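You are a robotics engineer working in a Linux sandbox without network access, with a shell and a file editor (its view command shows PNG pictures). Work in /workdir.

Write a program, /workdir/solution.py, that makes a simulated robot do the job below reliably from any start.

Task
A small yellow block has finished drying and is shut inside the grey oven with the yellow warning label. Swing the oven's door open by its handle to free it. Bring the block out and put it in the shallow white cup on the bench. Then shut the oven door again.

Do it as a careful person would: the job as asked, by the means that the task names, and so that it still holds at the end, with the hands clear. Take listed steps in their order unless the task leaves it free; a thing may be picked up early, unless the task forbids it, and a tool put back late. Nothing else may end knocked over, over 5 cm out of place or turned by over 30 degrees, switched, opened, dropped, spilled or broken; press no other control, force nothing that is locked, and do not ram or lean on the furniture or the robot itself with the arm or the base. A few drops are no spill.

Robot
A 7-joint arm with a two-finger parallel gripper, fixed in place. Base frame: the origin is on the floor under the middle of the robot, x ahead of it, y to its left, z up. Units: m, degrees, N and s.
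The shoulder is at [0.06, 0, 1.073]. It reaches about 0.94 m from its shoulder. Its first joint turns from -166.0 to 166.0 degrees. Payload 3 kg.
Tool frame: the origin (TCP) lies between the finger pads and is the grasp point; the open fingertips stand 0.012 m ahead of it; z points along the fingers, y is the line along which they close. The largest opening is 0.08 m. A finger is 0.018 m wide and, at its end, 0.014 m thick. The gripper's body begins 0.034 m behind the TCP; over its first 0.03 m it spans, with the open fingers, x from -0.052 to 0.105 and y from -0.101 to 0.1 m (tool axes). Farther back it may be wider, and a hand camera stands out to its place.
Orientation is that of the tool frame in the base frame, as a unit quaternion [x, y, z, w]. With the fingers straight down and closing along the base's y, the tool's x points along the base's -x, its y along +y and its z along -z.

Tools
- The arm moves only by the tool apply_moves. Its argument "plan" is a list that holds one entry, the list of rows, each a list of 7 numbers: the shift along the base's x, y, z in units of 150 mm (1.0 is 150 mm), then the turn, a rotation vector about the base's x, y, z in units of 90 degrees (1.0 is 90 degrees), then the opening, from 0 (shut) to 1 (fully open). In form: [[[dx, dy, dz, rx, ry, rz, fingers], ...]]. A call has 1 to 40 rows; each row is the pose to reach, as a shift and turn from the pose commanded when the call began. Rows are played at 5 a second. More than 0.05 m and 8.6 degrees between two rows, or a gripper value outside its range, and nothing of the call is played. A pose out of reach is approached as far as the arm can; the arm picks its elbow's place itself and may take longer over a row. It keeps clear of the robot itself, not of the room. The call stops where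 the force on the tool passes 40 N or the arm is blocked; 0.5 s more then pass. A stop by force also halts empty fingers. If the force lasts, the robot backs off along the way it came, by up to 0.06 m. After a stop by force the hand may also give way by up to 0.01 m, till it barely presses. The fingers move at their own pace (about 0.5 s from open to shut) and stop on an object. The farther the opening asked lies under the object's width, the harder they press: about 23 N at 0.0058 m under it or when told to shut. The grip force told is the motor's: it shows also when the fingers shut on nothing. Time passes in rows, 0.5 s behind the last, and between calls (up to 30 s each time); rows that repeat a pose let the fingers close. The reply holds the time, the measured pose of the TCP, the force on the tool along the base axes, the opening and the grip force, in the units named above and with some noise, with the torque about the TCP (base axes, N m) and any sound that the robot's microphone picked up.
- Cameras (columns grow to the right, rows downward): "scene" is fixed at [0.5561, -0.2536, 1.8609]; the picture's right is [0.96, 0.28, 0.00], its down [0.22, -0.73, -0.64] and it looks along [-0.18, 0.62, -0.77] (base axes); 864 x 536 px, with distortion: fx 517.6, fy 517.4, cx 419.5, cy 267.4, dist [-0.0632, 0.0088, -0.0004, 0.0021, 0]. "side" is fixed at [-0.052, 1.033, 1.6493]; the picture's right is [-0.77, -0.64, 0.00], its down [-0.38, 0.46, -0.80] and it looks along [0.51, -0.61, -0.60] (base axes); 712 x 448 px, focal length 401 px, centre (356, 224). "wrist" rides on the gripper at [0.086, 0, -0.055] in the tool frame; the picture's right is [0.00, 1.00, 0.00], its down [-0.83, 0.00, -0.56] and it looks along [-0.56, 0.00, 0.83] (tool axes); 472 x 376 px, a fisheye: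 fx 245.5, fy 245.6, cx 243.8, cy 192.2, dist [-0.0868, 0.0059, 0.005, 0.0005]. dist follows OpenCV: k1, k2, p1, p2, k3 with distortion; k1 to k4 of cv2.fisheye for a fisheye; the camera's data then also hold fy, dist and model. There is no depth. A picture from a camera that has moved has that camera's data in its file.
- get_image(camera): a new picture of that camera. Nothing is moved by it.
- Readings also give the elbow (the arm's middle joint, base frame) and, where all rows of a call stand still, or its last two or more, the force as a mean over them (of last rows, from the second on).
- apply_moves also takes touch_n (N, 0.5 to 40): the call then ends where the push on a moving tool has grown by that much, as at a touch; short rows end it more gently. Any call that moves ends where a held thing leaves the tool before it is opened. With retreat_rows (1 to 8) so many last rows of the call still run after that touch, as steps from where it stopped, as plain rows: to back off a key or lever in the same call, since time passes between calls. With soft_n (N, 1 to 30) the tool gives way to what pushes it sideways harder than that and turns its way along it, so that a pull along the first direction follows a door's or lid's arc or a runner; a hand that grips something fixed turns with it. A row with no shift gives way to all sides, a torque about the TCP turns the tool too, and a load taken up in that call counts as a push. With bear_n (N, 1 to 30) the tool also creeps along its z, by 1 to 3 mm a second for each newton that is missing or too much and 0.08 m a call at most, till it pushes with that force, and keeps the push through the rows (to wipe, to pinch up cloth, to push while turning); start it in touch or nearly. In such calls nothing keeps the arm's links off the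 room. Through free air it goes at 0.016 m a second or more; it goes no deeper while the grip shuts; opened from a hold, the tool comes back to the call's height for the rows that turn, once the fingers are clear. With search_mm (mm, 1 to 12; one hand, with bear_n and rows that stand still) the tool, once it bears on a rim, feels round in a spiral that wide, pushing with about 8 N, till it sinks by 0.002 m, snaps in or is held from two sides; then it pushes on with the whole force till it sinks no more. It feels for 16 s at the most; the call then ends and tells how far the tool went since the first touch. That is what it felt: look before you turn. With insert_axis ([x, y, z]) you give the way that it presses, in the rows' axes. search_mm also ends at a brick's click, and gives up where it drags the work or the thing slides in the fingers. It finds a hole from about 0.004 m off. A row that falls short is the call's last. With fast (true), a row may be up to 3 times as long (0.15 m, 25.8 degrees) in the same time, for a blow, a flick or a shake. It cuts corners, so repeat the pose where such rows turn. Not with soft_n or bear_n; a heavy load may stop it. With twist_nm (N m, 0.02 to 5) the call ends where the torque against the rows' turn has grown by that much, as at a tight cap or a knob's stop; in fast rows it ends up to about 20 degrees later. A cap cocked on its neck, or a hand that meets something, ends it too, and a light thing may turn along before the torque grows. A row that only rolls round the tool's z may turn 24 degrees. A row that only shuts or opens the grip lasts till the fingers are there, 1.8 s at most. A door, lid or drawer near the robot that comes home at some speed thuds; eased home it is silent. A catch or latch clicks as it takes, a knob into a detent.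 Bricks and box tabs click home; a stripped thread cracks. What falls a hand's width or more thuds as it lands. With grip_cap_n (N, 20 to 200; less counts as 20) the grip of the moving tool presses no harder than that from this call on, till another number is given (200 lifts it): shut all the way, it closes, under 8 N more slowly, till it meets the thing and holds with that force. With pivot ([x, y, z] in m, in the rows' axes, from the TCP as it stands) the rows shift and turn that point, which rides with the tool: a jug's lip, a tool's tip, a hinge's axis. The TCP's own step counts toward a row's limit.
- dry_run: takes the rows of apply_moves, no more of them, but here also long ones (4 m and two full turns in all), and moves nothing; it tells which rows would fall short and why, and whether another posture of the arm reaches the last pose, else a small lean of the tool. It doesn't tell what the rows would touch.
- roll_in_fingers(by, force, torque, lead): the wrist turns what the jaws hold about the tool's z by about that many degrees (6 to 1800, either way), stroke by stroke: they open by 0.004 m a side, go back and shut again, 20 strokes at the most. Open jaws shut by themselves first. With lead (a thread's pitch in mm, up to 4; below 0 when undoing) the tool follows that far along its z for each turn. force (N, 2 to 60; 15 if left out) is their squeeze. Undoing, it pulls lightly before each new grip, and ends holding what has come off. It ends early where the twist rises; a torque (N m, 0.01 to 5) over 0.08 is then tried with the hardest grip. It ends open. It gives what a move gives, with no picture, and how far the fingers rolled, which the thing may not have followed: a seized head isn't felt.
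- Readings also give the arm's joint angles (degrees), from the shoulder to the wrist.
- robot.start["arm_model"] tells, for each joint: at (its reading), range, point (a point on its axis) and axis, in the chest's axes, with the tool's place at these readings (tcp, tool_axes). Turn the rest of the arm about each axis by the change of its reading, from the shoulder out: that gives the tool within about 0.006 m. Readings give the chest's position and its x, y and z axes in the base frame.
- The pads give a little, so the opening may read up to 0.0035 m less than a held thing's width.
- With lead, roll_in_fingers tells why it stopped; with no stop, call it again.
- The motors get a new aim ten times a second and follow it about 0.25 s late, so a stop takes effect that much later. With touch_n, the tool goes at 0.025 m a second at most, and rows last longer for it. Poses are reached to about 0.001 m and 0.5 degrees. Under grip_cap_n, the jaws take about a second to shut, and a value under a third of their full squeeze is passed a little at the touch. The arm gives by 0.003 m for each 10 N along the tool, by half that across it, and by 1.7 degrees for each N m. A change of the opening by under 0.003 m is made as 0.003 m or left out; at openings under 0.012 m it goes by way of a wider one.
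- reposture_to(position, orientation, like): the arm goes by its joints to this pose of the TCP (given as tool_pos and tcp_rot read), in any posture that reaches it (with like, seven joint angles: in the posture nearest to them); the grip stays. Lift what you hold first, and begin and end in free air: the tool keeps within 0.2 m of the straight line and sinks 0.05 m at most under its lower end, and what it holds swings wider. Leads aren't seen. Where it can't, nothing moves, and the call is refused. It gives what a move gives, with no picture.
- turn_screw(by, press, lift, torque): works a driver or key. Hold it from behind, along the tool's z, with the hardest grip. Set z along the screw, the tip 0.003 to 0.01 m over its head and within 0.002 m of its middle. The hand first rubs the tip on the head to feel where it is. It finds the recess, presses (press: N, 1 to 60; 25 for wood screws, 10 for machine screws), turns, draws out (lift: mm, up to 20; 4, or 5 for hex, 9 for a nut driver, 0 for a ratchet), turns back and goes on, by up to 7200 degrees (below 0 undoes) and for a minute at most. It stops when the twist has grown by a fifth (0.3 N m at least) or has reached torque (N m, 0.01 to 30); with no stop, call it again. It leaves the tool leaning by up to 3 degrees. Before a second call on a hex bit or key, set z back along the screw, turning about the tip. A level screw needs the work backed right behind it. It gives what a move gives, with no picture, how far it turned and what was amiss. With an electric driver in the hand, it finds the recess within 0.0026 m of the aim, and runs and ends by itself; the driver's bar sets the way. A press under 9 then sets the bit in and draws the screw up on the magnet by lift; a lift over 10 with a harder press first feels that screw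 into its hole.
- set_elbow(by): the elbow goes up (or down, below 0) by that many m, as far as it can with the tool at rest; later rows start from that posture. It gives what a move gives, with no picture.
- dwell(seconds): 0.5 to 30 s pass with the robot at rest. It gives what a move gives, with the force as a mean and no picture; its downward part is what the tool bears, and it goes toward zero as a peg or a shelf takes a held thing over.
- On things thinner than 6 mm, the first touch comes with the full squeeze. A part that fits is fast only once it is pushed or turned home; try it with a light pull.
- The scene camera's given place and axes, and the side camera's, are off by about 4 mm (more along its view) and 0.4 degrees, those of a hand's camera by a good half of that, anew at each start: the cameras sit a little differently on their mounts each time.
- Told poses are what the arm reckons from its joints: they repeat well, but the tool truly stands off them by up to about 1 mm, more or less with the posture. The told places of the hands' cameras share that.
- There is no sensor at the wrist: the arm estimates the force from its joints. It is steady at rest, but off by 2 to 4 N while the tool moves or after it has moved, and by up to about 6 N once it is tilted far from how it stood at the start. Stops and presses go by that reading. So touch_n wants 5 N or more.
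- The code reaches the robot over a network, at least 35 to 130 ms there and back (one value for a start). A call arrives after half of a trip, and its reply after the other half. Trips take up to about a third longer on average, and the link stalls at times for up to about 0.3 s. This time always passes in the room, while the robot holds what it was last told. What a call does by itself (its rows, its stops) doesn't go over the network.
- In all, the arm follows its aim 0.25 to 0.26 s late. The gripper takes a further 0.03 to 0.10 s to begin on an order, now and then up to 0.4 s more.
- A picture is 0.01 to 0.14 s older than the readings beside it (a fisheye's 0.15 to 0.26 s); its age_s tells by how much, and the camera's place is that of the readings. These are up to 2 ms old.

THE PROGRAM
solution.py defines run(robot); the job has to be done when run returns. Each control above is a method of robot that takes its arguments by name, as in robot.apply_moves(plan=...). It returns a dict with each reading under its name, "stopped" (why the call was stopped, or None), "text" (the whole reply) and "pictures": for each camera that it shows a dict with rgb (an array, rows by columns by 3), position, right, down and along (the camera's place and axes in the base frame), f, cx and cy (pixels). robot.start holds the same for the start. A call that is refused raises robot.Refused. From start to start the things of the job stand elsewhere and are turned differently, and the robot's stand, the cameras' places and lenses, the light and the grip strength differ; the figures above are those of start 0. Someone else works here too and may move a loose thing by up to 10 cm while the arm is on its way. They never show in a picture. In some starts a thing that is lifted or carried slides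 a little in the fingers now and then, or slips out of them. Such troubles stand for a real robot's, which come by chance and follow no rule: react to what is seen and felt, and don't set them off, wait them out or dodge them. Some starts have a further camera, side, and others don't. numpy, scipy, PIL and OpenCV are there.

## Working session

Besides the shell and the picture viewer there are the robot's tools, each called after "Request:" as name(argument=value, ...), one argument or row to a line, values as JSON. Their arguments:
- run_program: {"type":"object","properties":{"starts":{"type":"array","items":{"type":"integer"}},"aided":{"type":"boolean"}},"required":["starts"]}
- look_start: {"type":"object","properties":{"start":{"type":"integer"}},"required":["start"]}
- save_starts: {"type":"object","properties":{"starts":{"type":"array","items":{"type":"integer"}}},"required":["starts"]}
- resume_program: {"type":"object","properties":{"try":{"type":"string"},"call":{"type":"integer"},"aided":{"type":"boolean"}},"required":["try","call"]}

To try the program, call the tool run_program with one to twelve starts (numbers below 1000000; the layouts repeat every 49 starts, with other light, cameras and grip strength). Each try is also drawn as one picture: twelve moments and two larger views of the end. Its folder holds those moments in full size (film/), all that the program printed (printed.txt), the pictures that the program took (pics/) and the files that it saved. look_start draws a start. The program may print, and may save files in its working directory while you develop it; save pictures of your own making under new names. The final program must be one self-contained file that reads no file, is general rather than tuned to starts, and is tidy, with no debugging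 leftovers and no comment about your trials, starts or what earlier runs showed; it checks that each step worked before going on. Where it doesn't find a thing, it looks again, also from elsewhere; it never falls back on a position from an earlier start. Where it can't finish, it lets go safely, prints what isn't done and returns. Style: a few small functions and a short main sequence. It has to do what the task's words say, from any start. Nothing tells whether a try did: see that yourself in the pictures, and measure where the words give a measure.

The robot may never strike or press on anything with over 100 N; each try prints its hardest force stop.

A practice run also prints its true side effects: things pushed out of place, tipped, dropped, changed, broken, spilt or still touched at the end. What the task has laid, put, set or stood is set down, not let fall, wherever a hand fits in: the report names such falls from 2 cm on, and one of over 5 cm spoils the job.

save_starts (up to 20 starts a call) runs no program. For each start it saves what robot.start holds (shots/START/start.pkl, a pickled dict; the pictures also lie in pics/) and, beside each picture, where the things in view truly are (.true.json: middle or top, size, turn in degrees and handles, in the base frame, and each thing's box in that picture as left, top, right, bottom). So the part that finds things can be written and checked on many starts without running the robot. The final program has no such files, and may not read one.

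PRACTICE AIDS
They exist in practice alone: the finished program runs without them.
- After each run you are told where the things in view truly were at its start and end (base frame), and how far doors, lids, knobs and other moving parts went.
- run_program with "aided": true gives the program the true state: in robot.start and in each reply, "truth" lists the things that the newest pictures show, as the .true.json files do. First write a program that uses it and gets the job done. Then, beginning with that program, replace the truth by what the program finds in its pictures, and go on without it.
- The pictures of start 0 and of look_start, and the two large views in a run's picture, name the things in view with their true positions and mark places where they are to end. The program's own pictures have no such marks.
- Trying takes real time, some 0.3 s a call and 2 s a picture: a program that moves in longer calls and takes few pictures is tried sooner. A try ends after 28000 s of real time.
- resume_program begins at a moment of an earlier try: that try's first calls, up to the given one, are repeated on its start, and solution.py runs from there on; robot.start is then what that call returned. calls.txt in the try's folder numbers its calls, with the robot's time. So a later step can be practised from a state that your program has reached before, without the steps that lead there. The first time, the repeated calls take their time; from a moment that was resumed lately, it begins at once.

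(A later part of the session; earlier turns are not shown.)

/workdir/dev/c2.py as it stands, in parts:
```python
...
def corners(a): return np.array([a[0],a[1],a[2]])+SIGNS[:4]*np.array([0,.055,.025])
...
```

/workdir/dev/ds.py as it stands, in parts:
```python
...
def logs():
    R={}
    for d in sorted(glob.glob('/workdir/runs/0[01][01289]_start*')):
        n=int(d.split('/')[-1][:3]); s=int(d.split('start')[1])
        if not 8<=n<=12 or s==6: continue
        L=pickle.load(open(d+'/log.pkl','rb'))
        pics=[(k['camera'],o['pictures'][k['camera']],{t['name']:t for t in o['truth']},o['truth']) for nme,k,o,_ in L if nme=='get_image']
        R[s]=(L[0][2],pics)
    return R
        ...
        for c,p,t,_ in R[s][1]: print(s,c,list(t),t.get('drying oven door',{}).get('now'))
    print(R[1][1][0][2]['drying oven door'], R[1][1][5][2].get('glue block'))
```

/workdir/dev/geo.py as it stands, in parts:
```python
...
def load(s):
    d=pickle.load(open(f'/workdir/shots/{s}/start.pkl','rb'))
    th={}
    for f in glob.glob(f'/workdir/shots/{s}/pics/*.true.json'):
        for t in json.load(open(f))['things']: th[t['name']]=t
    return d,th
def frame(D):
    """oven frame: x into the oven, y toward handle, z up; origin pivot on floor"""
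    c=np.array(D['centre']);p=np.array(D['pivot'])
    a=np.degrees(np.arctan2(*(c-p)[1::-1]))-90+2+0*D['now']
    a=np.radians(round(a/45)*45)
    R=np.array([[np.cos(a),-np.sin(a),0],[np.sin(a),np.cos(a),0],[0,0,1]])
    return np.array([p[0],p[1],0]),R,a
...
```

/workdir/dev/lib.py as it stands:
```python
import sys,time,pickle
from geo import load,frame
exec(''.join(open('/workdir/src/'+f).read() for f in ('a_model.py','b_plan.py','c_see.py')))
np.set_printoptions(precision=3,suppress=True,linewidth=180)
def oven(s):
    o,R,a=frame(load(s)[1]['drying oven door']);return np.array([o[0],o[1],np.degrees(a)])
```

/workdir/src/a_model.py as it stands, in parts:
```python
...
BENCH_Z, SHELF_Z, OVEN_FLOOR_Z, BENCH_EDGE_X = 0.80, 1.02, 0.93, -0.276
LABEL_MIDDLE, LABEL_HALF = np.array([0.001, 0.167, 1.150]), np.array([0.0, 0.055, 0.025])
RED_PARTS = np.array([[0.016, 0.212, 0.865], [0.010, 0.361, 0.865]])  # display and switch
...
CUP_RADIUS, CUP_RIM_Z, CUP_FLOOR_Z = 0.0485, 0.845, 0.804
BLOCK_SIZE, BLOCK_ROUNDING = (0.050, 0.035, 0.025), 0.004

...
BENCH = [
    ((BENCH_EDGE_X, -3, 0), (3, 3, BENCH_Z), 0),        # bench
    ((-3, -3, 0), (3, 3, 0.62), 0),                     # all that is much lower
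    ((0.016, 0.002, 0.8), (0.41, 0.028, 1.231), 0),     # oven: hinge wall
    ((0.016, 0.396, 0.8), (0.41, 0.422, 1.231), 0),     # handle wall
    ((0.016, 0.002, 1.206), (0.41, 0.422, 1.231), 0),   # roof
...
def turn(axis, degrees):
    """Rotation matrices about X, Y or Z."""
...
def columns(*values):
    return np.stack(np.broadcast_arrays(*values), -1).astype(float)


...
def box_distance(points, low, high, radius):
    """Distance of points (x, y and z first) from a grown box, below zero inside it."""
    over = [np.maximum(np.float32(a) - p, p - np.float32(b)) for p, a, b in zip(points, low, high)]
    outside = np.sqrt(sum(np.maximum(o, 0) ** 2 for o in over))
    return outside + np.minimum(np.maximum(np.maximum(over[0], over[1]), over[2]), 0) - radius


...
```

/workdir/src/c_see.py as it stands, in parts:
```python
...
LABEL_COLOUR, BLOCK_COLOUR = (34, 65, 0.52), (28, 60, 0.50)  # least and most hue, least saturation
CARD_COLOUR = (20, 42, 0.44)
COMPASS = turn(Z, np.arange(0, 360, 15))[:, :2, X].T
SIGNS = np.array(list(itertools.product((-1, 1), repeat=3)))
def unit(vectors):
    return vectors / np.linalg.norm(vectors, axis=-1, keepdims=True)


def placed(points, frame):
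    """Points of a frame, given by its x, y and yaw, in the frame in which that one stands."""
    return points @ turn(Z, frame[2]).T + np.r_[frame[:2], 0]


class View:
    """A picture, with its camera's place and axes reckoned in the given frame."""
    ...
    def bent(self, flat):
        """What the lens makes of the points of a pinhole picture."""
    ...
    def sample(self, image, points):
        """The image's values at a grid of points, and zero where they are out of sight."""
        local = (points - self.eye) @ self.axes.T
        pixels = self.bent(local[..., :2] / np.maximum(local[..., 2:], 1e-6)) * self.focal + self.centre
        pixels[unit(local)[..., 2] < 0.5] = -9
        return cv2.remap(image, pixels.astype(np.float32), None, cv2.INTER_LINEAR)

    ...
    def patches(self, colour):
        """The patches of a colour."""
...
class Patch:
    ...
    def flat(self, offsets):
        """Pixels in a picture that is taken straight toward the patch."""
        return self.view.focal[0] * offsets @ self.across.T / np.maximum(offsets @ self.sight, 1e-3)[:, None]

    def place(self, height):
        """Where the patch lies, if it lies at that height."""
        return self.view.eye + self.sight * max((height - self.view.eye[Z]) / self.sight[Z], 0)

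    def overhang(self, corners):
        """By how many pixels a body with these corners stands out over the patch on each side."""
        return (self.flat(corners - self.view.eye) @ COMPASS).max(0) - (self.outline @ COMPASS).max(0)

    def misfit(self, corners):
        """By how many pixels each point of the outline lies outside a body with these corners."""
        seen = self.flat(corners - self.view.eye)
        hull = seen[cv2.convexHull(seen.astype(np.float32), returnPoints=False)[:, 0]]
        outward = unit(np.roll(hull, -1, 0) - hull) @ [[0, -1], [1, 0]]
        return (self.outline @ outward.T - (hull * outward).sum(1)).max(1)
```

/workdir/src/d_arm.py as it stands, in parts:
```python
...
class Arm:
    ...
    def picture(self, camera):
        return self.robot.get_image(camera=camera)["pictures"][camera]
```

```bash
cd /workdir; python3 - <<'E'
s=open('src/a_model.py').read()
s=s.replace('np.array([0.001, 0.167, 1.150])','np.array([0.0, 0.159, 1.150])')
open('src/a_model.py','w').write(s)
s=open('src/c_see.py').read()
s+='''

Find = namedtuple("Find", "frame misfit")


def fit(patches, corners, frame):
    """The x, y and yaw near frame at which a body with these corners best fills the patches."""
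    def misfits(numbers):
        body, lift, halo = placed(corners, numbers), numbers[3], numbers[4]
        body[:, Z] += lift
        return np.concatenate([np.r_[patch.misfit(body) - halo, patch.overhang(body) + halo] for patch in patches]
                              + [[lift / 0.002] * 4, [halo - 1] * 4])
    found = least_squares(misfits, [*frame, 0, 1], x_scale=[0.001, 0.001, 1, 0.001, 1],
                          loss="soft_l1", f_scale=0.5, max_nfev=25)
    return Find(found.x[:3], np.abs(found.fun).mean())


def match(patch, corners, yaws):
    """Fit a body to a patch, beginning with the best of these yaws; None if it is far off in size."""
    middle = corners.mean(0)
    frames = [np.r_[(patch.place(middle[Z]) - turn(Z, yaw) @ middle)[:2], yaw] for yaw in yaws]
    errors = [np.abs(patch.overhang(placed(corners, frame))).mean() for frame in frames]
    if min(errors) < 2 + 0.25 * np.abs(patch.outline).max():
        return fit([patch], corners, frames[np.argmin(errors)])
    return Find(frames[0], np.inf)


LABEL = LABEL_MIDDLE + SIGNS[:4] * LABEL_HALF
'''
open('src/c_see.py','w').write(s)
E
cd dev; cat > c5.py <<'E'
from lib import *
def red(v,fr):
    r=(v.rgb[...,0]-v.rgb[...,1:].max(-1))/(v.rgb[...,0]+10)
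    g=np.mgrid[-4:5,-4:5].reshape(2,-1).T*.005
    pts=RED_PARTS[:,None]+columns(0,g[:,0],g[:,1])
    return v.sample(r,placed(pts,fr)).max(1)
for s in range(int(sys.argv[1]),60,2):
    d,th=load(s);ov=oven(s);out=[];t=time.time()
    tl=placed(LABEL_MIDDLE,ov)
    for c,p in d['pictures'].items():
        v=View(p,np.zeros(3))
        for pa in v.patches(LABEL_COLOUR):
            q=pa.place(1.15)
            if not .3<np.hypot(*q[:2])<1.3: continue
            b=np.degrees(np.arctan2(q[1],q[0]))
            f=match(pa,LABEL,b+np.arange(-60,61,10))
            e=np.linalg.norm(placed(LABEL_MIDDLE,f.frame)-tl)
            if f.misfit<1.5 or e<.06: out.append('%s%s e%.0f y%.0f m%.2f sz%.0f r%s'%('' if e<.06 else 'FALSE ',c[:2],e*1000,(f.frame[2]-ov[2]+180)%360-180,f.misfit,np.abs(pa.outline).max(),''.join('%d'%max(0,x*10) for x in red(v,f.frame))))
    print(s,' | '.join(out),'%.1fs'%(time.time()-t),flush=True)
E
export OMP_NUM_THREADS=1; python3 c5.py 0 > a0.txt & python3 c5.py 1 > a1.txt; wait; cat a0.txt a1.txt | sort -n
```

```text
0 sc e2 y-0 m0.25 sz29 r86 | FALSE sc e1088 y8 m0.97 sz11 r01 | wr e11 y-1 m0.64 sz18 r76 | si e18 y-1 m0.64 sz14 r12 | FALSE si e1156 y-167 m0.79 sz7 r01 | FALSE si e1426 y144 m0.93 sz12 r33 | FALSE si e1839 y157 m0.60 sz7 r21 0.9s
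1 sc e12 y-0 m0.28 sz24 r87 | FALSE sc e1468 y79 m1.04 sz10 r22 | wr e5 y-0 m0.24 sz23 r76 | si e5 y0 m0.26 sz18 r87 0.8s
2 sc e10 y0 m0.30 sz25 r87 | wr e3 y1 m0.33 sz20 r76 | si e2 y-0 m0.31 sz20 r86 0.3s
3 sc e9 y-0 m0.34 sz16 r87 | FALSE sc e1255 y-154 m1.40 sz13 r45 | FALSE sc e1442 y-135 m1.27 sz15 r44 | wr e43 y48 m1.01 sz9 r71 | si e7 y0 m0.26 sz27 r76 0.4s
4 sc e2 y0 m0.18 sz28 r86 | wr e1 y0 m0.23 sz25 r76 | si e8 y0 m0.27 sz23 r87 0.3s
5 sc e7 y0 m0.27 sz23 r76 | wr e16 y-27 m1.31 sz15 r10 | si e3 y-0 m0.30 sz16 r86 0.3s
6 sc e7 y-0 m0.29 sz23 r86 | si e2 y-0 m0.38 sz24 r87 0.2s
7 sc e11 y-0 m0.34 sz22 r66 | FALSE sc e1510 y150 m1.13 sz17 r00 | wr e2 y0 m2.44 sz24 r86 | si e13 y-0 m0.24 sz31 r87 0.4s
8 sc e5 y-0 m0.26 sz24 r87 | wr e1 y-0 m0.22 sz41 r86 | si e17 y0 m0.35 sz17 r87 0.2s
9 sc e14 y1 m0.20 sz36 r87 | FALSE sc e1475 y17 m1.32 sz6 r03 | wr e1 y0 m0.25 sz33 r76 | si e2 y-0 m0.26 sz21 r87 0.5s
10 sc e5 y-0 m0.22 sz30 r87 | wr e2 y-0 m0.24 sz25 r86 | si e11 y-1 m0.34 sz16 r86 | FALSE si e1058 y-93 m0.98 sz14 r00 0.5s
11 sc e17 y-0 m0.28 sz19 r87 | FALSE sc e1435 y151 m0.96 sz7 r43 | FALSE sc e1281 y-165 m1.12 sz11 r01 | FALSE sc e1464 y-162 m1.23 sz14 r01 | FALSE sc e1753 y148 m0.73 sz9 r20 | wr e2 y1 m0.26 sz17 r86 | si e3 y0 m0.34 sz16 r87 | FALSE si e945 y56 m1.49 sz9 r25 0.9s
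12 sc e9 y-0 m0.22 sz21 r87 | wr e41 y-56 minf sz11 r11 | si e3 y0 m0.30 sz18 r87 | FALSE si e782 y177 m1.44 sz24 r44 0.5s
13 sc e15 y0 m0.21 sz23 r87 | wr e41 y-59 minf sz12 r11 | si e2 y-0 m0.27 sz16 r86 0.3s
14 sc e6 y-0 m0.20 sz37 r87 | wr e2 y-1 m0.30 sz35 r76 | si e10 y-1 m0.40 sz12 r86 0.3s
15 sc e10 y-0 m0.25 sz33 r86 | wr e4 y-2 m1.52 sz22 r86 | si e9 y0 m0.34 sz19 r76 | FALSE si e1083 y60 m1.50 sz9 r00 0.3s
16 sc e7 y-0 m0.25 sz22 r87 | FALSE sc e1083 y-98 m0.48 sz15 r41 | wr e44 y30 m3.00 sz19 r81 | si e3 y-0 m0.24 sz26 r87 0.3s
17 sc e6 y0 m0.25 sz32 r86 | wr e14 y0 m0.27 sz21 r86 | si e7 y-0 m0.26 sz24 r87 0.2s
18 sc e14 y-0 m0.30 sz18 r86 | wr e40 y47 m1.05 sz10 r81 | si e7 y0 m0.25 sz23 r86 0.3s
19 sc e17 y-0 m0.35 sz18 r87 | FALSE sc e1209 y161 m1.09 sz15 r21 | wr e7 y-1 m0.26 sz25 r85 | si e6 y0 m0.24 sz26 r86 0.4s
20 sc e3 y0 m0.21 sz25 r86 | FALSE wr e996 y-162 m1.31 sz15 r24 | si e3 y0 m0.29 sz26 r76 0.3s
21 sc e7 y0 m0.25 sz37 r46 | wr e44 y-89 minf sz14 r11 | wr e54 y-82 minf sz13 r61 | si e3 y0 m0.22 sz25 r86 0.4s
22 sc e7 y-0 m0.31 sz20 r86 | wr e10 y1 m0.30 sz22 r86 | si e7 y0 m0.37 sz20 r86 0.3s
23 sc e13 y-0 m0.50 sz25 r77 | wr e4 y-0 m0.19 sz34 r76 | si e11 y-0 m0.31 sz14 r87 0.2s
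24 FALSE sc e1116 y-175 m1.45 sz25 r23 | sc e7 y0 m0.35 sz18 r87 | FALSE sc e1454 y180 m1.01 sz6 r60 | wr e2 y-0 m0.25 sz26 r75 | si e6 y-0 m0.23 sz24 r87 | FALSE si e1108 y-167 m1.43 sz18 r00 0.5s
25 sc e8 y0 m0.24 sz29 r76 | FALSE sc e719 y7 m1.20 sz24 r31 | FALSE sc e1754 y88 m0.95 sz10 r00 | wr e16 y-1 m0.22 sz24 r86 | si e6 y-0 m0.41 sz18 r46 | FALSE si e1610 y152 m0.94 sz13 r20 | FALSE si e1754 y154 m0.89 sz5 r00 0.5s
26 sc e4 y-1 m0.36 sz14 r76 | wr e3 y-2 m0.25 sz26 r86 | si e3 y0 m0.24 sz23 r87 0.5s
27 sc e5 y0 m0.25 sz30 r76 | wr e35 y-54 minf sz14 r21 0.2s
28 sc e6 y0 m0.31 sz27 r76 | FALSE sc e1394 y-168 m1.48 sz27 r44 | wr e2 y0 m0.24 sz21 r86 | si e5 y-1 m0.31 sz20 r86 | FALSE si e1416 y-176 m1.37 sz17 r00 0.4s
29 sc e12 y0 m0.20 sz28 r87 | FALSE wr e1146 y48 m1.30 sz11 r21 | FALSE wr e684 y4 m0.89 sz25 r43 | wr e2 y-3 m2.37 sz20 r86 | si e1 y0 m0.29 sz26 r87 0.4s
30 sc e6 y-0 m0.62 sz35 r77 | FALSE wr e897 y-91 m0.64 sz12 r10 | FALSE wr e1487 y-71 m0.59 sz6 r44 | FALSE wr e1087 y-86 m1.50 sz6 r24 | FALSE wr e968 y-178 m1.09 sz13 r44 | si e8 y-0 m0.24 sz30 r87 | FALSE si e1437 y152 m1.27 sz9 r24 0.4s
31 sc e20 y-1 m1.08 sz34 r86 | wr e39 y47 m2.22 sz16 r81 | si e8 y-0 m0.26 sz18 r97 | FALSE si e1296 y179 m0.83 sz8 r45 | FALSE si e1080 y-9 m0.86 sz5 r00 0.4s
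32 sc e10 y0 m0.27 sz30 r76 | FALSE sc e1465 y151 m1.38 sz22 r11 | wr e4 y-0 m0.26 sz28 r86 | si e8 y-0 m0.30 sz22 r86 0.3s
33 sc e14 y0 m0.26 sz30 r56 | FALSE sc e1362 y110 m1.05 sz20 r11 | wr e6 y-0 m0.22 sz30 r86 | si e4 y0 m0.23 sz20 r86 0.3s
34 sc e4 y-0 m0.18 sz35 r86 | FALSE wr e936 y-127 m0.94 sz12 r40 | FALSE wr e986 y-71 m1.04 sz9 r24 | wr e38 y-95 minf sz21 r01 | si e6 y0 m0.30 sz17 r86 0.4s
35 sc e4 y0 m0.23 sz38 r86 | FALSE sc e880 y0 m0.93 sz21 r12 | FALSE sc e1246 y-134 m0.92 sz14 r44 | FALSE wr e1130 y-57 m0.48 sz11 r32 | wr e47 y-91 minf sz13 r22 | si e5 y0 m0.23 sz24 r76 0.4s
36 sc e2 y-0 m0.28 sz30 r87 | wr e7 y-0 m0.23 sz27 r86 | si e3 y-0 m0.53 sz19 r12 | FALSE si e1519 y-143 m1.27 sz15 r53 0.3s
37 sc e12 y-0 m0.27 sz20 r87 | wr e0 y0 m0.29 sz27 r86 | si e1 y-0 m0.20 sz25 r87 0.3s
38 sc e8 y0 m0.21 sz34 r87 | wr e4 y-0 m0.26 sz35 r86 | si e6 y-0 m0.54 sz18 r15 0.2s
39 sc e7 y-0 m0.23 sz26 r87 | wr e4 y-0 m0.25 sz33 r86 | si e8 y-0 m0.20 sz32 r86 0.3s
40 sc e7 y0 m0.31 sz23 r86 | wr e2 y-0 m0.25 sz25 r86 | si e3 y0 m0.26 sz27 r86 | FALSE si e873 y-1 m1.21 sz20 r41 0.3s
41 sc e22 y0 m0.28 sz25 r76 | wr e2 y-0 m0.19 sz36 r86 | si e7 y-0 m0.27 sz20 r87 | FALSE si e1218 y177 m0.91 sz14 r40 0.3s
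42 sc e6 y-0 m0.21 sz36 r87 | wr e1 y-0 m0.24 sz33 r76 | si e1 y-0 m0.32 sz18 r87 0.3s
43 sc e4 y-0 m0.27 sz27 r76 | FALSE sc e1357 y171 m1.27 sz18 r00 | wr e2 y-0 m0.26 sz27 r86 | si e11 y-0 m0.49 sz13 r14 | FALSE si e1436 y169 m1.01 sz7 r44 | FALSE si e1413 y-173 m1.31 sz12 r33 | FALSE si e1652 y-52 m0.95 sz14 r10 | FALSE si e1779 y158 m0.76 sz4 r10 | FALSE si e1651 y-127 m1.06 sz13 r01 0.6s
44 sc e9 y0 m0.27 sz21 r86 | wr e5 y5 m1.48 sz24 r86 | si e5 y-0 m0.29 sz17 r87 0.2s
45 sc e8 y0 m0.24 sz29 r86 | FALSE sc e1705 y86 m0.97 sz11 r20 | wr e3 y1 m1.34 sz25 r86 | si e7 y-1 m0.39 sz15 r87 | FALSE si e1401 y-162 m1.19 sz11 r44 0.5s
46 sc e7 y-0 m0.34 sz26 r66 | wr e3 y-0 m0.23 sz45 r86 | si e1 y0 m0.29 sz28 r87 0.4s
47 sc e15 y0 m0.24 sz26 r87 | wr e10 y-1 m0.24 sz25 r86 | FALSE si e1048 y-170 m1.29 sz20 r44 | FALSE si e1238 y-176 m0.82 sz7 r33 | si e4 y-0 m0.38 sz13 r76 | FALSE si e1305 y-119 m1.16 sz16 r40 | FALSE si e1644 y147 m0.45 sz9 r21 | FALSE si e1023 y-86 m1.19 sz15 r00 0.5s
48 sc e2 y-0 m0.34 sz19 r76 | FALSE sc e1332 y164 m1.13 sz12 r10 | FALSE sc e1559 y-172 m0.79 sz7 r45 | wr e38 y44 m0.86 sz10 r71 | si e10 y-0 m0.21 sz24 r87 0.4s
49 sc e12 y-0 m0.26 sz35 r87 | wr e29 y-80 m2.06 sz17 r11 | si e10 y0 m0.22 sz18 r87 0.3s
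50 sc e2 y-0 m0.21 sz27 r86 | si e5 y0 m0.27 sz23 r87 | FALSE si e1658 y87 m0.86 sz9 r11 0.3s
51 sc e6 y-0 m0.25 sz23 r86 | wr e7 y-2 m0.28 sz28 r86 | si e4 y-0 m0.23 sz23 r77 0.4s
52 sc e10 y-1 m0.36 sz17 r76 | FALSE sc e1466 y-173 m0.87 sz8 r34 | FALSE sc e1684 y155 m0.69 sz7 r30 | wr e6 y-0 m0.25 sz28 r76 | si e5 y0 m0.22 sz24 r87 0.5s
53 sc e8 y-0 m0.23 sz20 r87 | FALSE sc e1252 y-7 m0.90 sz5 r54 | wr e2 y0 m0.21 sz29 r86 | si e11 y0 m0.27 sz27 r87 0.3s
54 sc e9 y-0 m0.26 sz24 r87 | wr e9 y-1 m0.27 sz26 r86 | si e4 y0 m0.29 sz21 r87 0.3s
55 sc e11 y1 m0.23 sz42 r76 | si e7 y-0 m0.29 sz23 r76 0.2s
56 sc e15 y-0 m0.29 sz32 r86 | wr e11 y0 m0.34 sz13 r86 | si e10 y-0 m0.26 sz29 r86 0.3s
57 sc e5 y-0 m0.22 sz27 r86 | wr e5 y-1 m0.27 sz25 r76 | si e3 y0 m0.33 sz16 r87 0.2s
58 sc e1 y0 m0.22 sz36 r76 | wr e0 y0 m0.31 sz29 r76 | si e11 y0 m0.25 sz23 r87 0.4s
59 sc e12 y-0 m0.23 sz28 r86 | wr e3 y-0 m0.29 sz32 r76 | si e2 y-0 m0.23 sz27 r87 | FALSE si e1271 y97 m1.06 sz16 r20 0.3s
```

```bash
cd /workdir; cat >> src/c_see.py <<'E'


def roundness(view, grid, pitch):
    """For each point of a level grid, how well the picture's edges there follow the cup's rim."""
    shade = view.sample(np.log(view.rgb.mean(2) + 10), grid)
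    seen = cv2.erode((shade > 3).astype(np.uint8), np.ones((5, 5)))
    shade = cv2.GaussianBlur(shade, (0, 0), 0.0012 / pitch)
    slope = (cv2.Sobel(shade, -1, 1, 0) + 1j * cv2.Sobel(shade, -1, 0, 1)) * seen * 0.001 / (8 * pitch)
    edges = slope ** 2 / (np.abs(slope) ** 2 + 0.015 ** 2)
    span = pitch * np.arange(-int(0.056 / pitch), int(0.056 / pitch) + 1)
    offset = span + 1j * span[:, None]
    band = np.exp(-((np.abs(offset) - CUP_RADIUS) / 0.002) ** 2)
    ring = band / band.sum() * np.exp(2j * np.angle(offset))
    return sum(cv2.filter2D(part(edges).astype(np.float32), -1, part(ring), borderType=cv2.BORDER_CONSTANT)
               for part in (np.real, np.imag))
E
cd dev; cat > c6.py <<'E'
from lib import *
R=pickle.load(open('survey.pkl','rb'))
pitch=.002
xs,ys=np.meshgrid(np.arange(-.33,.45,pitch),np.arange(-.3,1.25,pitch));G=columns(xs,ys,CUP_RIM_Z)
ok=(xs>-.27)
for b in BENCH[2:12]: ok&=box_distance((xs,ys,.83+0*xs),*b)>.03
for s,(st,pics) in R.items():
    ov=oven(s);cup=(np.array(pics[2][2]['glue cup']['top'])-np.r_[ov[:2],0])@turn(Z,ov[2]);out=[]
    near=np.hypot(xs-cup[0],ys-cup[1])<.02
    for p in [st['pictures']['scene'],st['pictures']['wrist'],pics[1][1],pics[2][1],pics[5][1]]:
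        r=roundness(View(p,ov),G,pitch)*ok;i=np.argmax(r*near)
        out.append('%.2f/%.2f e%2.0f'%(r.flat[i],(r*~near).max(),1000*np.linalg.norm(G.reshape(-1,3)[i,:2]-cup[:2])))
    print('%2d'%s,cup[:2],' | '.join(out))
E
time python3 c6.py
```

```text
Traceback (most recent call last):
  File "/workdir/dev/c6.py", line 8, in <module>
    ov=oven(s);cup=(np.array(pics[2][2]['glue cup']['top'])-np.r_[ov[:2],0])@turn(Z,ov[2]);out=[]
                             ~~~~~~~~~~~~~~~~~~~~~~^^^^^^^
KeyError: 'top'

real	0m1.387s
user	0m0.834s
sys	0m0.486s
```

```bash
cd /workdir/dev; python3 - <<'E'
import pickle
R=pickle.load(open('survey.pkl','rb'))
for s in (1,2):
  for c,p,t,_ in R[s][1]: print(t.get('glue cup'))
E
```

```text
{'name': 'glue cup', 'top': [0.802, 0.45, 0.804], 'size': [0.063, 0.063], 'yaw': 108.0}
{'name': 'glue cup', 'top': [0.802, 0.45, 0.804], 'size': [0.063, 0.063], 'yaw': 108.0}
{'name': 'glue cup', 'centre': [0.802, 0.45, 0.823], 'size': [0.1, 0.098, 0.045], 'yaw': 108.0, 'tilt': 0, 'foot_top_z': [0.8, 0.845]}
{'name': 'glue cup', 'centre': [0.802, 0.45, 0.823], 'size': [0.1, 0.098, 0.045], 'yaw': 108.0, 'tilt': 0, 'foot_top_z': [0.8, 0.845]}
{'name': 'glue cup', 'top': [0.802, 0.45, 0.804], 'size': [0.063, 0.063], 'yaw': 108.0}
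{'name': 'glue cup', 'top': [0.802, 0.45, 0.804], 'size': [0.063, 0.063], 'yaw': 108.0}
{'name': 'glue cup', 'top': [0.802, 0.45, 0.804], 'size': [0.063, 0.063], 'yaw': 108.0}
{'name': 'glue cup', 'top': [0.802, 0.45, 0.804], 'size': [0.063, 0.063], 'yaw': 108.0}
{'name': 'glue cup', 'top': [0.675, 0.452, 0.804], 'size': [0.063, 0.063], 'yaw': -148.0}
{'name': 'glue cup', 'top': [0.675, 0.452, 0.804], 'size': [0.063, 0.063], 'yaw': -148.0}
{'name': 'glue cup', 'centre': [0.675, 0.452, 0.823], 'size': [0.1, 0.098, 0.045], 'yaw': -148.0, 'tilt': 0, 'foot_top_z': [0.8, 0.845]}
{'name': 'glue cup', 'centre': [0.675, 0.452, 0.823], 'size': [0.1, 0.098, 0.045], 'yaw': -148.0, 'tilt': 0, 'foot_top_z': [0.8, 0.845]}
{'name': 'glue cup', 'top': [0.675, 0.452, 0.804], 'size': [0.063, 0.063], 'yaw': -148.0}
{'name': 'glue cup', 'centre': [0.675, 0.452, 0.823], 'size': [0.1, 0.098, 0.045], 'yaw': -148.0, 'tilt': 0, 'foot_top_z': [0.8, 0.845]}
{'name': 'glue cup', 'centre': [0.675, 0.452, 0.823], 'size': [0.1, 0.098, 0.045], 'yaw': -148.0, 'tilt': 0, 'foot_top_z': [0.8, 0.845]}
{'name': 'glue cup', 'centre': [0.675, 0.452, 0.823], 'size': [0.1, 0.098, 0.045], 'yaw': -148.0, 'tilt': 0, 'foot_top_z': [0.8, 0.845]}
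```

```bash
cd /workdir/dev; sed -i "s/np.array(pics\[2\]\[2\]\['glue cup'\]\['top'\])/np.array((lambda c:c.get('top') or c['centre'])(pics[2][2]['glue cup']))/" c6.py; time python3 c6.py
```

```text
 1 [-0.06  0.51] 0.83/0.42 e14 | 0.68/0.33 e 6 | 0.75/0.34 e 7 | 0.84/0.39 e 2 | 0.57/0.32 e 6
 2 [-0.087  0.462] 0.77/0.36 e11 | 0.66/0.40 e 6 | 0.72/0.33 e 5 | 0.87/0.40 e 4 | 0.51/0.28 e 5
 3 [-0.083  0.539] 0.81/0.50 e12 | 0.67/0.38 e 1 | 0.83/0.27 e 1 | 0.83/0.38 e 1 | 0.46/0.33 e 1
10 [-0.208  0.414] 0.76/0.31 e 4 | 0.84/0.42 e 2 | 0.79/0.38 e 4 | 0.85/0.41 e 2 | 0.00/0.27 e20
11 [-0.122  0.435] 0.81/0.59 e17 | 0.63/0.36 e 4 | 0.74/0.33 e 4 | 0.85/0.45 e 4 | 0.40/0.31 e 7
12 [-0.182  0.574] 0.82/0.47 e 3 | 0.72/0.29 e 9 | 0.80/0.35 e 6 | 0.85/0.50 e 2 | 0.00/0.27 e19
13 [-0.207  0.554] 0.79/0.45 e14 | 0.69/0.26 e 9 | 0.73/0.35 e 9 | 0.86/0.45 e 4 | 0.00/0.28 e15
14 [-0.207  0.846] 0.68/0.30 e10 | 0.00/0.31 e10 | 0.54/0.34 e14 | 0.76/0.37 e 5 | 0.00/0.26 e12
15 [-0.195  0.506] 0.87/0.57 e10 | 0.73/0.31 e 5 | 0.78/0.32 e 5 | 0.87/0.46 e 2 | 0.00/0.25 e17
 4 [-0.19   0.395] 0.85/0.53 e 4 | 0.73/0.40 e 2 | 0.78/0.36 e 4 | 0.70/0.35 e 2 | 0.07/0.31 e19
 5 [-0.214  0.506] 0.84/0.58 e 6 | 0.63/0.24 e 6 | 0.75/0.40 e 6 | 0.85/0.38 e 3 | 0.00/0.34 e13
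 7 [-0.203  0.446] 0.80/0.58 e 6 | 0.79/0.42 e 5 | 0.75/0.40 e 5 | 0.85/0.37 e 4 | 0.00/0.28 e 7
 8 [-0.052  0.491] 0.85/0.63 e 4 | 0.75/0.36 e 4 | 0.77/0.32 e 3 | 0.85/0.38 e 2 | 0.79/0.37 e 2
 9 [-0.067  0.598] 0.74/0.30 e17 | 0.76/0.42 e 2 | 0.74/0.28 e 5 | 0.86/0.39 e 2 | 0.52/0.27 e 5
16 [-0.104  0.412] 0.81/0.53 e 7 | 0.73/0.46 e 3 | 0.71/0.41 e 3 | 0.81/0.39 e 2 | 0.44/0.34 e 2
17 [-0.106  0.389] 0.78/0.39 e11 | 0.73/0.39 e 7 | 0.77/0.41 e 5 | 0.86/0.44 e 6 | 0.44/0.38 e 6
18 [-0.171  0.776] 0.87/0.59 e 9 | 0.73/0.35 e 4 | 0.68/0.31 e 5 | 0.76/0.32 e 4 | 0.00/0.28 e 7
19 [-0.128  0.468] 0.80/0.45 e 8 | 0.61/0.31 e 7 | 0.74/0.32 e 4 | 0.83/0.41 e 4 | 0.35/0.34 e 3
20 [-0.108  0.411] 0.76/0.54 e 1 | 0.85/0.33 e 5 | 0.74/0.37 e11 | 0.87/0.38 e 4 | 0.49/0.27 e 9
21 [-0.168  0.596] 0.73/0.32 e 6 | 0.68/0.30 e 5 | 0.63/0.29 e 2 | 0.83/0.34 e 2 | 0.00/0.28 e18
22 [-0.192  0.607] 0.86/0.52 e10 | 0.71/0.36 e 8 | 0.72/0.30 e10 | 0.84/0.41 e 7 | 0.00/0.29 e19
23 [-0.229  0.673] 0.81/0.54 e 9 | 0.71/0.39 e 3 | 0.50/0.34 e 5 | 0.56/0.36 e 5 | 0.00/0.26 e19
24 [-0.136  0.472] 0.79/0.57 e 4 | 0.71/0.31 e 4 | 0.77/0.29 e 4 | 0.84/0.39 e 0 | 0.35/0.31 e 4
25 [-0.067  0.396] 0.77/0.36 e12 | 0.71/0.42 e 6 | 0.72/0.41 e 5 | 0.84/0.55 e 4 | 0.77/0.36 e 1
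26 [-0.181  0.792] 0.75/0.53 e 7 | 0.53/0.25 e 7 | 0.63/0.31 e 5 | 0.74/0.32 e 3 | 0.00/0.27 e14
27 [-0.137  0.553] 0.80/0.33 e 3 | 0.76/0.30 e 1 | 0.81/0.29 e 3 | 0.82/0.36 e 1 | 0.14/0.27 e 3
28 [-0.163  0.451] 0.78/0.42 e 5 | 0.78/0.35 e 1 | 0.76/0.45 e 5 | 0.76/0.31 e 1 | 0.18/0.29 e19
29 [-0.039  0.54 ] 0.84/0.51 e11 | 0.75/0.30 e 4 | 0.81/0.31 e 6 | 0.84/0.41 e 3 | 0.71/0.32 e 4
30 [-0.08   0.463] 0.77/0.33 e 6 | 0.00/0.27 e16 | 0.77/0.38 e 7 | 0.81/0.38 e 2 | 0.59/0.33 e 7
31 [-0.094  0.336] 0.83/0.47 e13 | 0.81/0.31 e 4 | 0.81/0.36 e 4 | 0.84/0.42 e 3 | 0.52/0.25 e 4
32 [-0.097  0.515] 0.82/0.36 e10 | 0.71/0.34 e 5 | 0.80/0.36 e 4 | 0.87/0.44 e 5 | 0.45/0.29 e 4
33 [-0.134  0.601] 0.72/0.42 e19 | 0.74/0.31 e 4 | 0.73/0.29 e 5 | 0.77/0.40 e 6 | 0.06/0.28 e19
34 [0.079 0.544] 0.80/0.34 e 6 | 0.65/0.39 e 5 | 0.32/0.29 e 4 | 0.82/0.34 e 5 | 0.63/0.28 e 7
35 [-0.012  0.499] 0.64/0.38 e 5 | 0.84/0.30 e 5 | 0.78/0.29 e 6 | 0.83/0.36 e 4 | 0.79/0.39 e 6
36 [-0.114  0.411] 0.80/0.39 e 6 | 0.67/0.33 e 4 | 0.79/0.34 e 2 | 0.82/0.34 e 5 | 0.42/0.35 e 2
37 [-0.199  0.532] 0.84/0.51 e 5 | 0.73/0.33 e 4 | 0.74/0.35 e 5 | 0.83/0.43 e 2 | 0.00/0.33 e18
38 [-0.101  0.476] 0.89/0.43 e 9 | 0.69/0.30 e 3 | 0.73/0.32 e 3 | 0.82/0.38 e 2 | 0.45/0.32 e 2
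39 [0.145 0.496] 0.82/0.41 e 4 | 0.20/0.30 e12 | 0.03/0.26 e18 | 0.72/0.39 e 8 | 0.16/0.29 e15
40 [0.048 0.528] 0.87/0.53 e 4 | 0.61/0.31 e 2 | 0.34/0.32 e 4 | 0.84/0.43 e 3 | 0.63/0.31 e 2
41 [-0.233  0.395] 0.81/0.71 e19 | 0.80/0.32 e 5 | 0.77/0.38 e 5 | 0.84/0.44 e 3 | 0.00/0.27 e15
42 [-0.142  0.508] 0.76/0.29 e 5 | 0.73/0.37 e 3 | 0.75/0.28 e 5 | 0.88/0.35 e 0 | 0.29/0.26 e 5
43 [-0.054  0.585] 0.83/0.38 e 4 | 0.70/0.42 e 1 | 0.82/0.28 e 5 | 0.79/0.36 e 3 | 0.51/0.27 e 4
44 [-0.216  0.48 ] 0.65/0.29 e 4 | 0.77/0.33 e 2 | 0.72/0.39 e 2 | 0.87/0.45 e 0 | 0.00/0.24 e 7
45 [-0.134  0.469] 0.77/0.31 e 9 | 0.74/0.45 e 4 | 0.79/0.31 e 5 | 0.87/0.39 e 4 | 0.33/0.25 e 4
46 [-0.133  0.283] 0.80/0.54 e10 | 0.80/0.40 e 1 | 0.82/0.42 e 6 | 0.79/0.50 e 3 | 0.15/0.26 e 3
47 [-0.216  0.608] 0.70/0.63 e20 | 0.67/0.37 e 2 | 0.71/0.36 e 3 | 0.80/0.40 e 3 | 0.00/0.32 e10
48 [-0.181  0.627] 0.87/0.43 e 1 | 0.70/0.35 e 4 | 0.72/0.33 e 1 | 0.78/0.40 e 1 | 0.00/0.35 e16
54 [-0.214  0.506] 0.84/0.57 e 7 | 0.71/0.29 e 8 | 0.72/0.40 e 6 | 0.87/0.42 e 4 | 0.00/0.32 e 7
55 [-0.184  0.494] 0.78/0.54 e15 | 0.71/0.40 e 2 | 0.79/0.39 e 3 | 0.85/0.47 e 4 | 0.00/0.27 e20
real	0m26.153s
user	0m21.378s
sys	0m3.152s
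```

```bash
cd /workdir/dev; cat > c7.py <<'E'
from lib import *
R=pickle.load(open('survey.pkl','rb'))
pitch=.001;ims=[]
def cupof(s): 
    ov=oven(s);return (np.array((lambda c:c.get('top') or c['centre'])(R[s][1][2][2]['glue cup']))-np.r_[ov[:2],0])@turn(Z,ov[2])
V={s:View(R[s][1][2][1],oven(s)) for s in R};C={s:cupof(s) for s in R}
for CUP_RADIUS,CUP_RIM_Z in ((.0485,.845),(.046,.845),(.047,.845),(.05,.845),(.0485,.842),(.0485,.839)):
  E=[]
  for s in R:
    cup=C[s];xs,ys=np.meshgrid(cup[0]+np.arange(-.09,.09,pitch),cup[1]+np.arange(-.09,.09,pitch));G=columns(xs,ys,CUP_RIM_Z)
    r=roundness(V[s],G,pitch);i=r.argmax();e=G.reshape(-1,3)[i,:2]-cup[:2];d=(cup-V[s].eye)[:2]
    E.append([r.max(),*(e*1000),1000*np.linalg.norm(e),1000*e@unit(d),np.linalg.norm(d)])
    if len(ims)<24:
        im=V[s].sample(V[s].rgb,G).astype(np.uint8)[:,:,::-1].copy();cv2.circle(im,(90,90),50,(0,255,0));ims.append(im)
  E=np.array(E);print(CUP_RADIUS,CUP_RIM_Z,E.mean(0),E.std(0),E[:,3].max())
cv2.imwrite('t.png',np.vstack([np.hstack(ims[i:i+8]) for i in (0,8,16)]))
E
python3 c7.py
```

```text
0.0485 0.845 [ 0.824  1.51  -0.286  3.029  0.347  0.159] [0.057 2.214 2.241 1.764 2.247 0.081] 7.211102550927993
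0.046 0.845 [ 0.824  1.51  -0.286  3.029  0.347  0.159] [0.057 2.214 2.241 1.764 2.247 0.081] 7.211102550927993
0.047 0.845 [ 0.824  1.51  -0.286  3.029  0.347  0.159] [0.057 2.214 2.241 1.764 2.247 0.081] 7.211102550927993
0.05 0.845 [ 0.824  1.51  -0.286  3.029  0.347  0.159] [0.057 2.214 2.241 1.764 2.247 0.081] 7.211102550927993
0.0485 0.842 [ 0.81   2.327 -0.224  3.377  1.558  0.159] [0.06  2.298 2.121 1.96  2.414 0.081] 9.848857801796145
0.0485 0.839 [ 0.788  3.204 -0.184  4.126  2.807  0.159] [0.066 2.571 2.43  2.407 2.781 0.081] 12.649110640673573
```

View /workdir/dev/t.png

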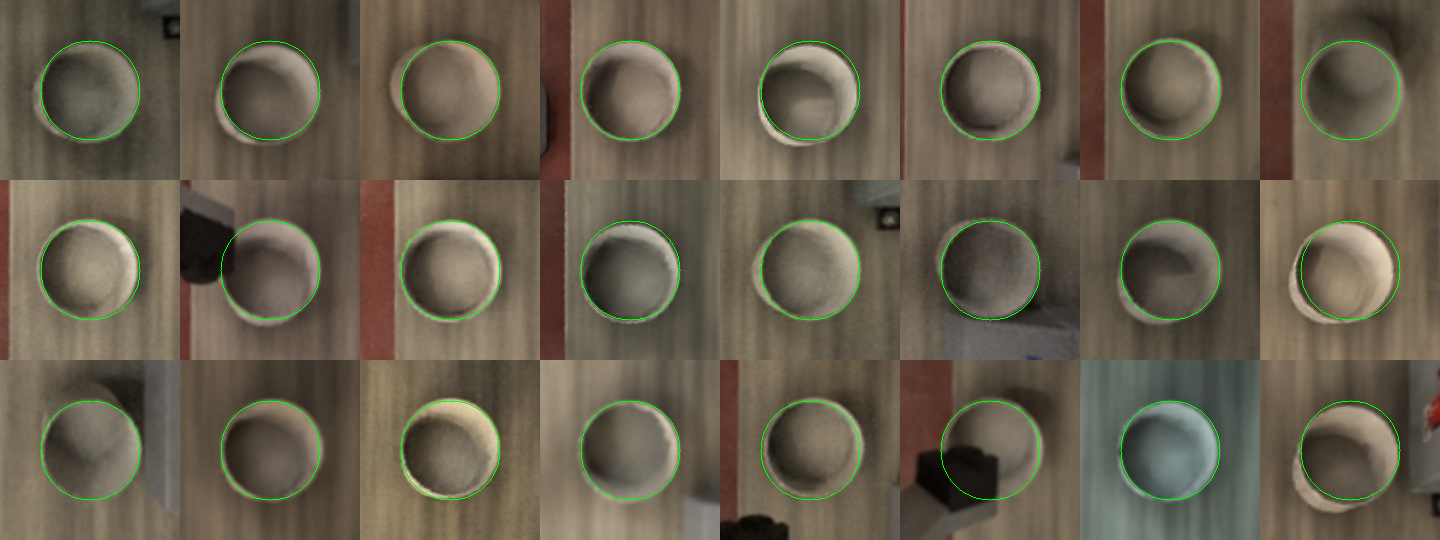

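```bash
cd /workdir; cat >> src/c_see.py <<'E'


def block_corners(size, floor):
    """The corners of the block, with its rounded edges taken as bevels."""
    halves = np.array(size) / 2 - BLOCK_BEVEL * (1 - np.eye(3))
    return (SIGNS[:, None] * halves).reshape(-1, 3) + [0, 0, floor + size[Z] / 2]


def bench_tint(view):
    """The gains that would give the bench its own colour in this picture."""
    strip = columns(*np.meshgrid(np.linspace(-0.25, -0.05, 20), np.linspace(0, 0.6, 60)), BENCH_Z)
    colours = view.sample(view.rgb, strip).reshape(-1, 3)
    colours = colours[colours[:, 1] > 30]
    return (BENCH_COLOUR / np.median(colours / colours[:, 1:2], axis=0)).astype(np.float32)
E
sed -i 's/BLOCK_SIZE, BLOCK_ROUNDING = (0.050, 0.035, 0.025), 0.004/BLOCK_SIZE, BLOCK_BEVEL = (0.050, 0.035, 0.025), 0.0025/' src/a_model.py
sed -i 's/^CARD_COLOUR = (20, 42, 0.44)/CARD_COLOUR, BENCH_COLOUR = (20, 42, 0.44), np.array([1.11, 1.0, 0.82])/' src/c_see.py
cd dev; cat > c8.py <<'E'
from lib import *
R=pickle.load(open('survey.pkl','rb'))
sizes=[(.05,.035,.025),(.05,.025,.035),(.035,.025,.05)]
ims=[]
for s in R:
    ov=oven(s);g=bench_tint(View(R[s][1][0][1],ov));g2=bench_tint(View(R[s][1][2][1],ov))
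    v=View(R[s][1][5][1],ov);v.rgb*=g;b=R[s][1][5][2]['glue block'];c=(np.array(b['centre'])-np.r_[ov[:2],0])@turn(Z,ov[2]);out=[]
    for p in v.patches(BLOCK_COLOUR):
        q=p.place(1.0325)
        if not(0<q[0]<.42 and 0<q[1]<.42): continue
        F=[match(p,block_corners(z,SHELF_Z),range(0,180,10)) for z in sizes];f=F[0]
        out.append('e%s y%.0f m%s'%(((f.frame[:2]-c[:2])*1000).round(),(f.frame[2]-b['yaw']+ov[2]+90)%180-90,np.round([x.misfit for x in F],2)))
    print(s,g[::2].round(2),(g/g2)[::2].round(2),'x%.2f'%c[0],*out)
    u=v.bent((lambda l:l[:2]/l[2])((c-v.eye)@v.axes.T))*v.focal+v.centre
    ims.append(cv2.resize(cv2.getRectSubPix(np.clip(v.rgb[:,:,::-1]*1.5,0,255).astype(np.uint8),(70,70),tuple(u)),(140,140)))
ims+=[ims[0]*0]
cv2.imwrite('t.png',np.vstack([np.hstack(ims[i:i+10]) for i in range(0,50,10)]))
E
python3 c8.py
```

```text
1 [1.03 0.99] [1. 1.] x0.19 e[-3.  1.] y3 m[0.54 1.47 4.13]
2 [0.97 0.99] [0.99 1.  ] x0.20 e[ 3. -4.] y2 m[0.38 1.19 3.96]
3 [0.93 1.03] [1. 1.] x0.18 e[5. 4.] y0 m[0.4  1.17 1.67]
10 [0.97 0.99] [1. 1.] x0.12 e[4. 1.] y-1 m[0.26 1.39 3.3 ]
11 [1.01 0.99] [1. 1.] x0.14 e[7. 2.] y3 m[0.35 1.53 4.01]
12 [0.98 0.97] [1. 1.] x0.25 e[-0.  4.] y-2 m[0.4  0.96 2.62]
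13 [0.98 1.02] [1. 1.] x0.19 e[11.  2.] y-3 m[0.64 1.18 3.54]
14 [1.   1.02] [1. 1.] x0.09 e[ 2. -2.] y2 m[0.42 0.95 4.03]
15 [1.01 1.01] [1.   1.01] x0.20 e[-3.  4.] y-1 m[0.36 1.11 3.3 ]
4 [0.96 0.95] [1. 1.] x0.14 e[ 1. -1.] y1 m[0.54 1.76 2.19]
5 [1.   0.99] [1.   0.99] x0.25 e[13. -4.] y-2 m[0.33 1.04 3.08]
7 [1.05 0.96] [1. 1.] x0.13 e[4. 2.] y-3 m[0.41 1.5  2.  ]
8 [1.01 1.02] [1. 1.] x0.10 e[1. 1.] y2 m[0.31 1.7  1.8 ]
9 [1.   0.97] [1. 1.] x0.09 e[3. 0.] y-1 m[0.27 0.98 4.43]
16 [1.   0.99] [0.99 1.  ] x0.05 e[0. 4.] y2 m[0.47 1.84 2.09]
17 [0.96 1.04] [1.   1.01] x0.09 e[-7.  5.] y1 m[0.8  1.93 1.62]
18 [1.01 0.99] [1. 1.] x0.15 e[10.  5.] y-2 m[0.44 1.48 1.47]
19 [0.96 0.99] [1.01 0.99] x0.25 e[ 7. -3.] y-6 m[0.58 1.03 2.34]
20 [0.98 1.05] [1.   0.99] x0.15 e[ 5. -2.] y-0 m[0.49 0.7  3.97]
21 [1.02 0.97] [1. 1.] x0.10 e[ 0. -1.] y0 m[0.46 1.78 3.58]
22 [0.99 1.03] [1.   1.01] x0.05 e[ 1. -0.] y-0 m[0.41 2.02 1.93]
23 [1. 1.] [1.01 0.99] x0.08 e[-2.  1.] y-0 m[0.33 1.56 4.08]
24 [1.23 0.88] [1. 1.] x0.17 e[7. 5.] y8 m[0.51 1.21 1.92]
25 [0.97 1.  ] [1. 1.] x0.25 e[12.  5.] y-3 m[0.45 1.04 2.07]
26 [0.97 1.01] [1. 1.] x0.15 e[ 3. -1.] y-0 m[0.34 1.33 2.57]
27 [1.02 0.95] [1.   1.01] x0.23 e[-2.  2.] y-59 m[0.97 1.2  3.33]
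28 [1.   0.96] [1. 1.] x0.06 e[ 1. -2.] y0 m[0.68 1.94 2.61]
29 [0.99 0.99] [1. 1.] x0.20 e[-4.  3.] y6 m[0.47 0.91 3.45]
30 [0.99 1.03] [1. 1.] x0.06 e[ 1. -2.] y1 m[0.44 1.67 4.34]
31 [0.91 1.04] [1. 1.] x0.18 e[6. 0.] y0 m[0.38 0.57 3.52]
32 [1.   1.02] [1.   1.01] x0.26 e[-10.  -6.] y16 m[0.87 1.01 2.58]
33 [1.   0.99] [1. 1.] x0.13 e[4. 1.] y1 m[0.44 1.33 1.82]
34 [1.04 0.97] [1.01 1.  ] x0.23 e[ 8. -1.] y-2 m[0.51 1.04 3.11]
35 [1.01 0.99] [1. 1.] x0.09 e[1. 3.] y-2 m[0.49 1.48 1.97]
36 [1.01 1.  ] [1. 1.] x0.09 e[6. 8.] y4 m[0.54 1.81 1.92]
37 [0.96 1.03] [1. 1.] x0.23 e[ 8. -0.] y-4 m[0.41 1.09 3.01]
38 [1.03 0.97] [1.   1.01] x0.19 e[ 7. -1.] y-2 m[0.38 1.13 3.38]
39 [0.98 0.99] [1. 1.] x0.06 e[ 2. -2.] y0 m[0.33 1.31 4.75]
40 [0.97 0.98] [1. 1.] x0.14 e[2. 3.] y-0 m[0.3  1.24 3.9 ]
41 [1.02 0.97] [1. 1.] x0.21 e[ 3. -3.] y-6 m[0.42 1.05 3.27]
42 [0.96 1.01] [1. 1.] x0.11 e[ 2. -1.] y-1 m[0.71 2.18 1.59]
43 [1. 1.] [1. 1.] x0.15 e[ 0. -2.] y1 m[0.39 1.41 3.79]
44 [0.97 1.1 ] [1. 1.] x0.15 e[-2.  1.] y1 m[0.29 1.17 4.41]
45 [1.02 0.99] [1. 1.] x0.15 e[4. 0.] y1 m[0.38 1.45 4.03]
46 [0.95 1.02] [1.01 0.99] x0.09 e[-3. -4.] y2 m[0.39 0.85 4.12]
47 [0.97 0.99] [1.   1.01] x0.14 e[ 6. -5.] y2 m[0.43 0.95 3.59]
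48 [0.98 0.98] [1. 1.] x0.06 e[ 2. -5.] y-0 m[0.48 1.52 3.44]
54 [0.97 1.  ] [1. 1.] x0.25 e[-4. -0.] y-5 m[0.48 1.12 3.2 ]
55 [1.04 1.  ] [1.01 1.  ] x0.13 e[0. 2.] y-5 m[0.67 0.77 3.93]
```

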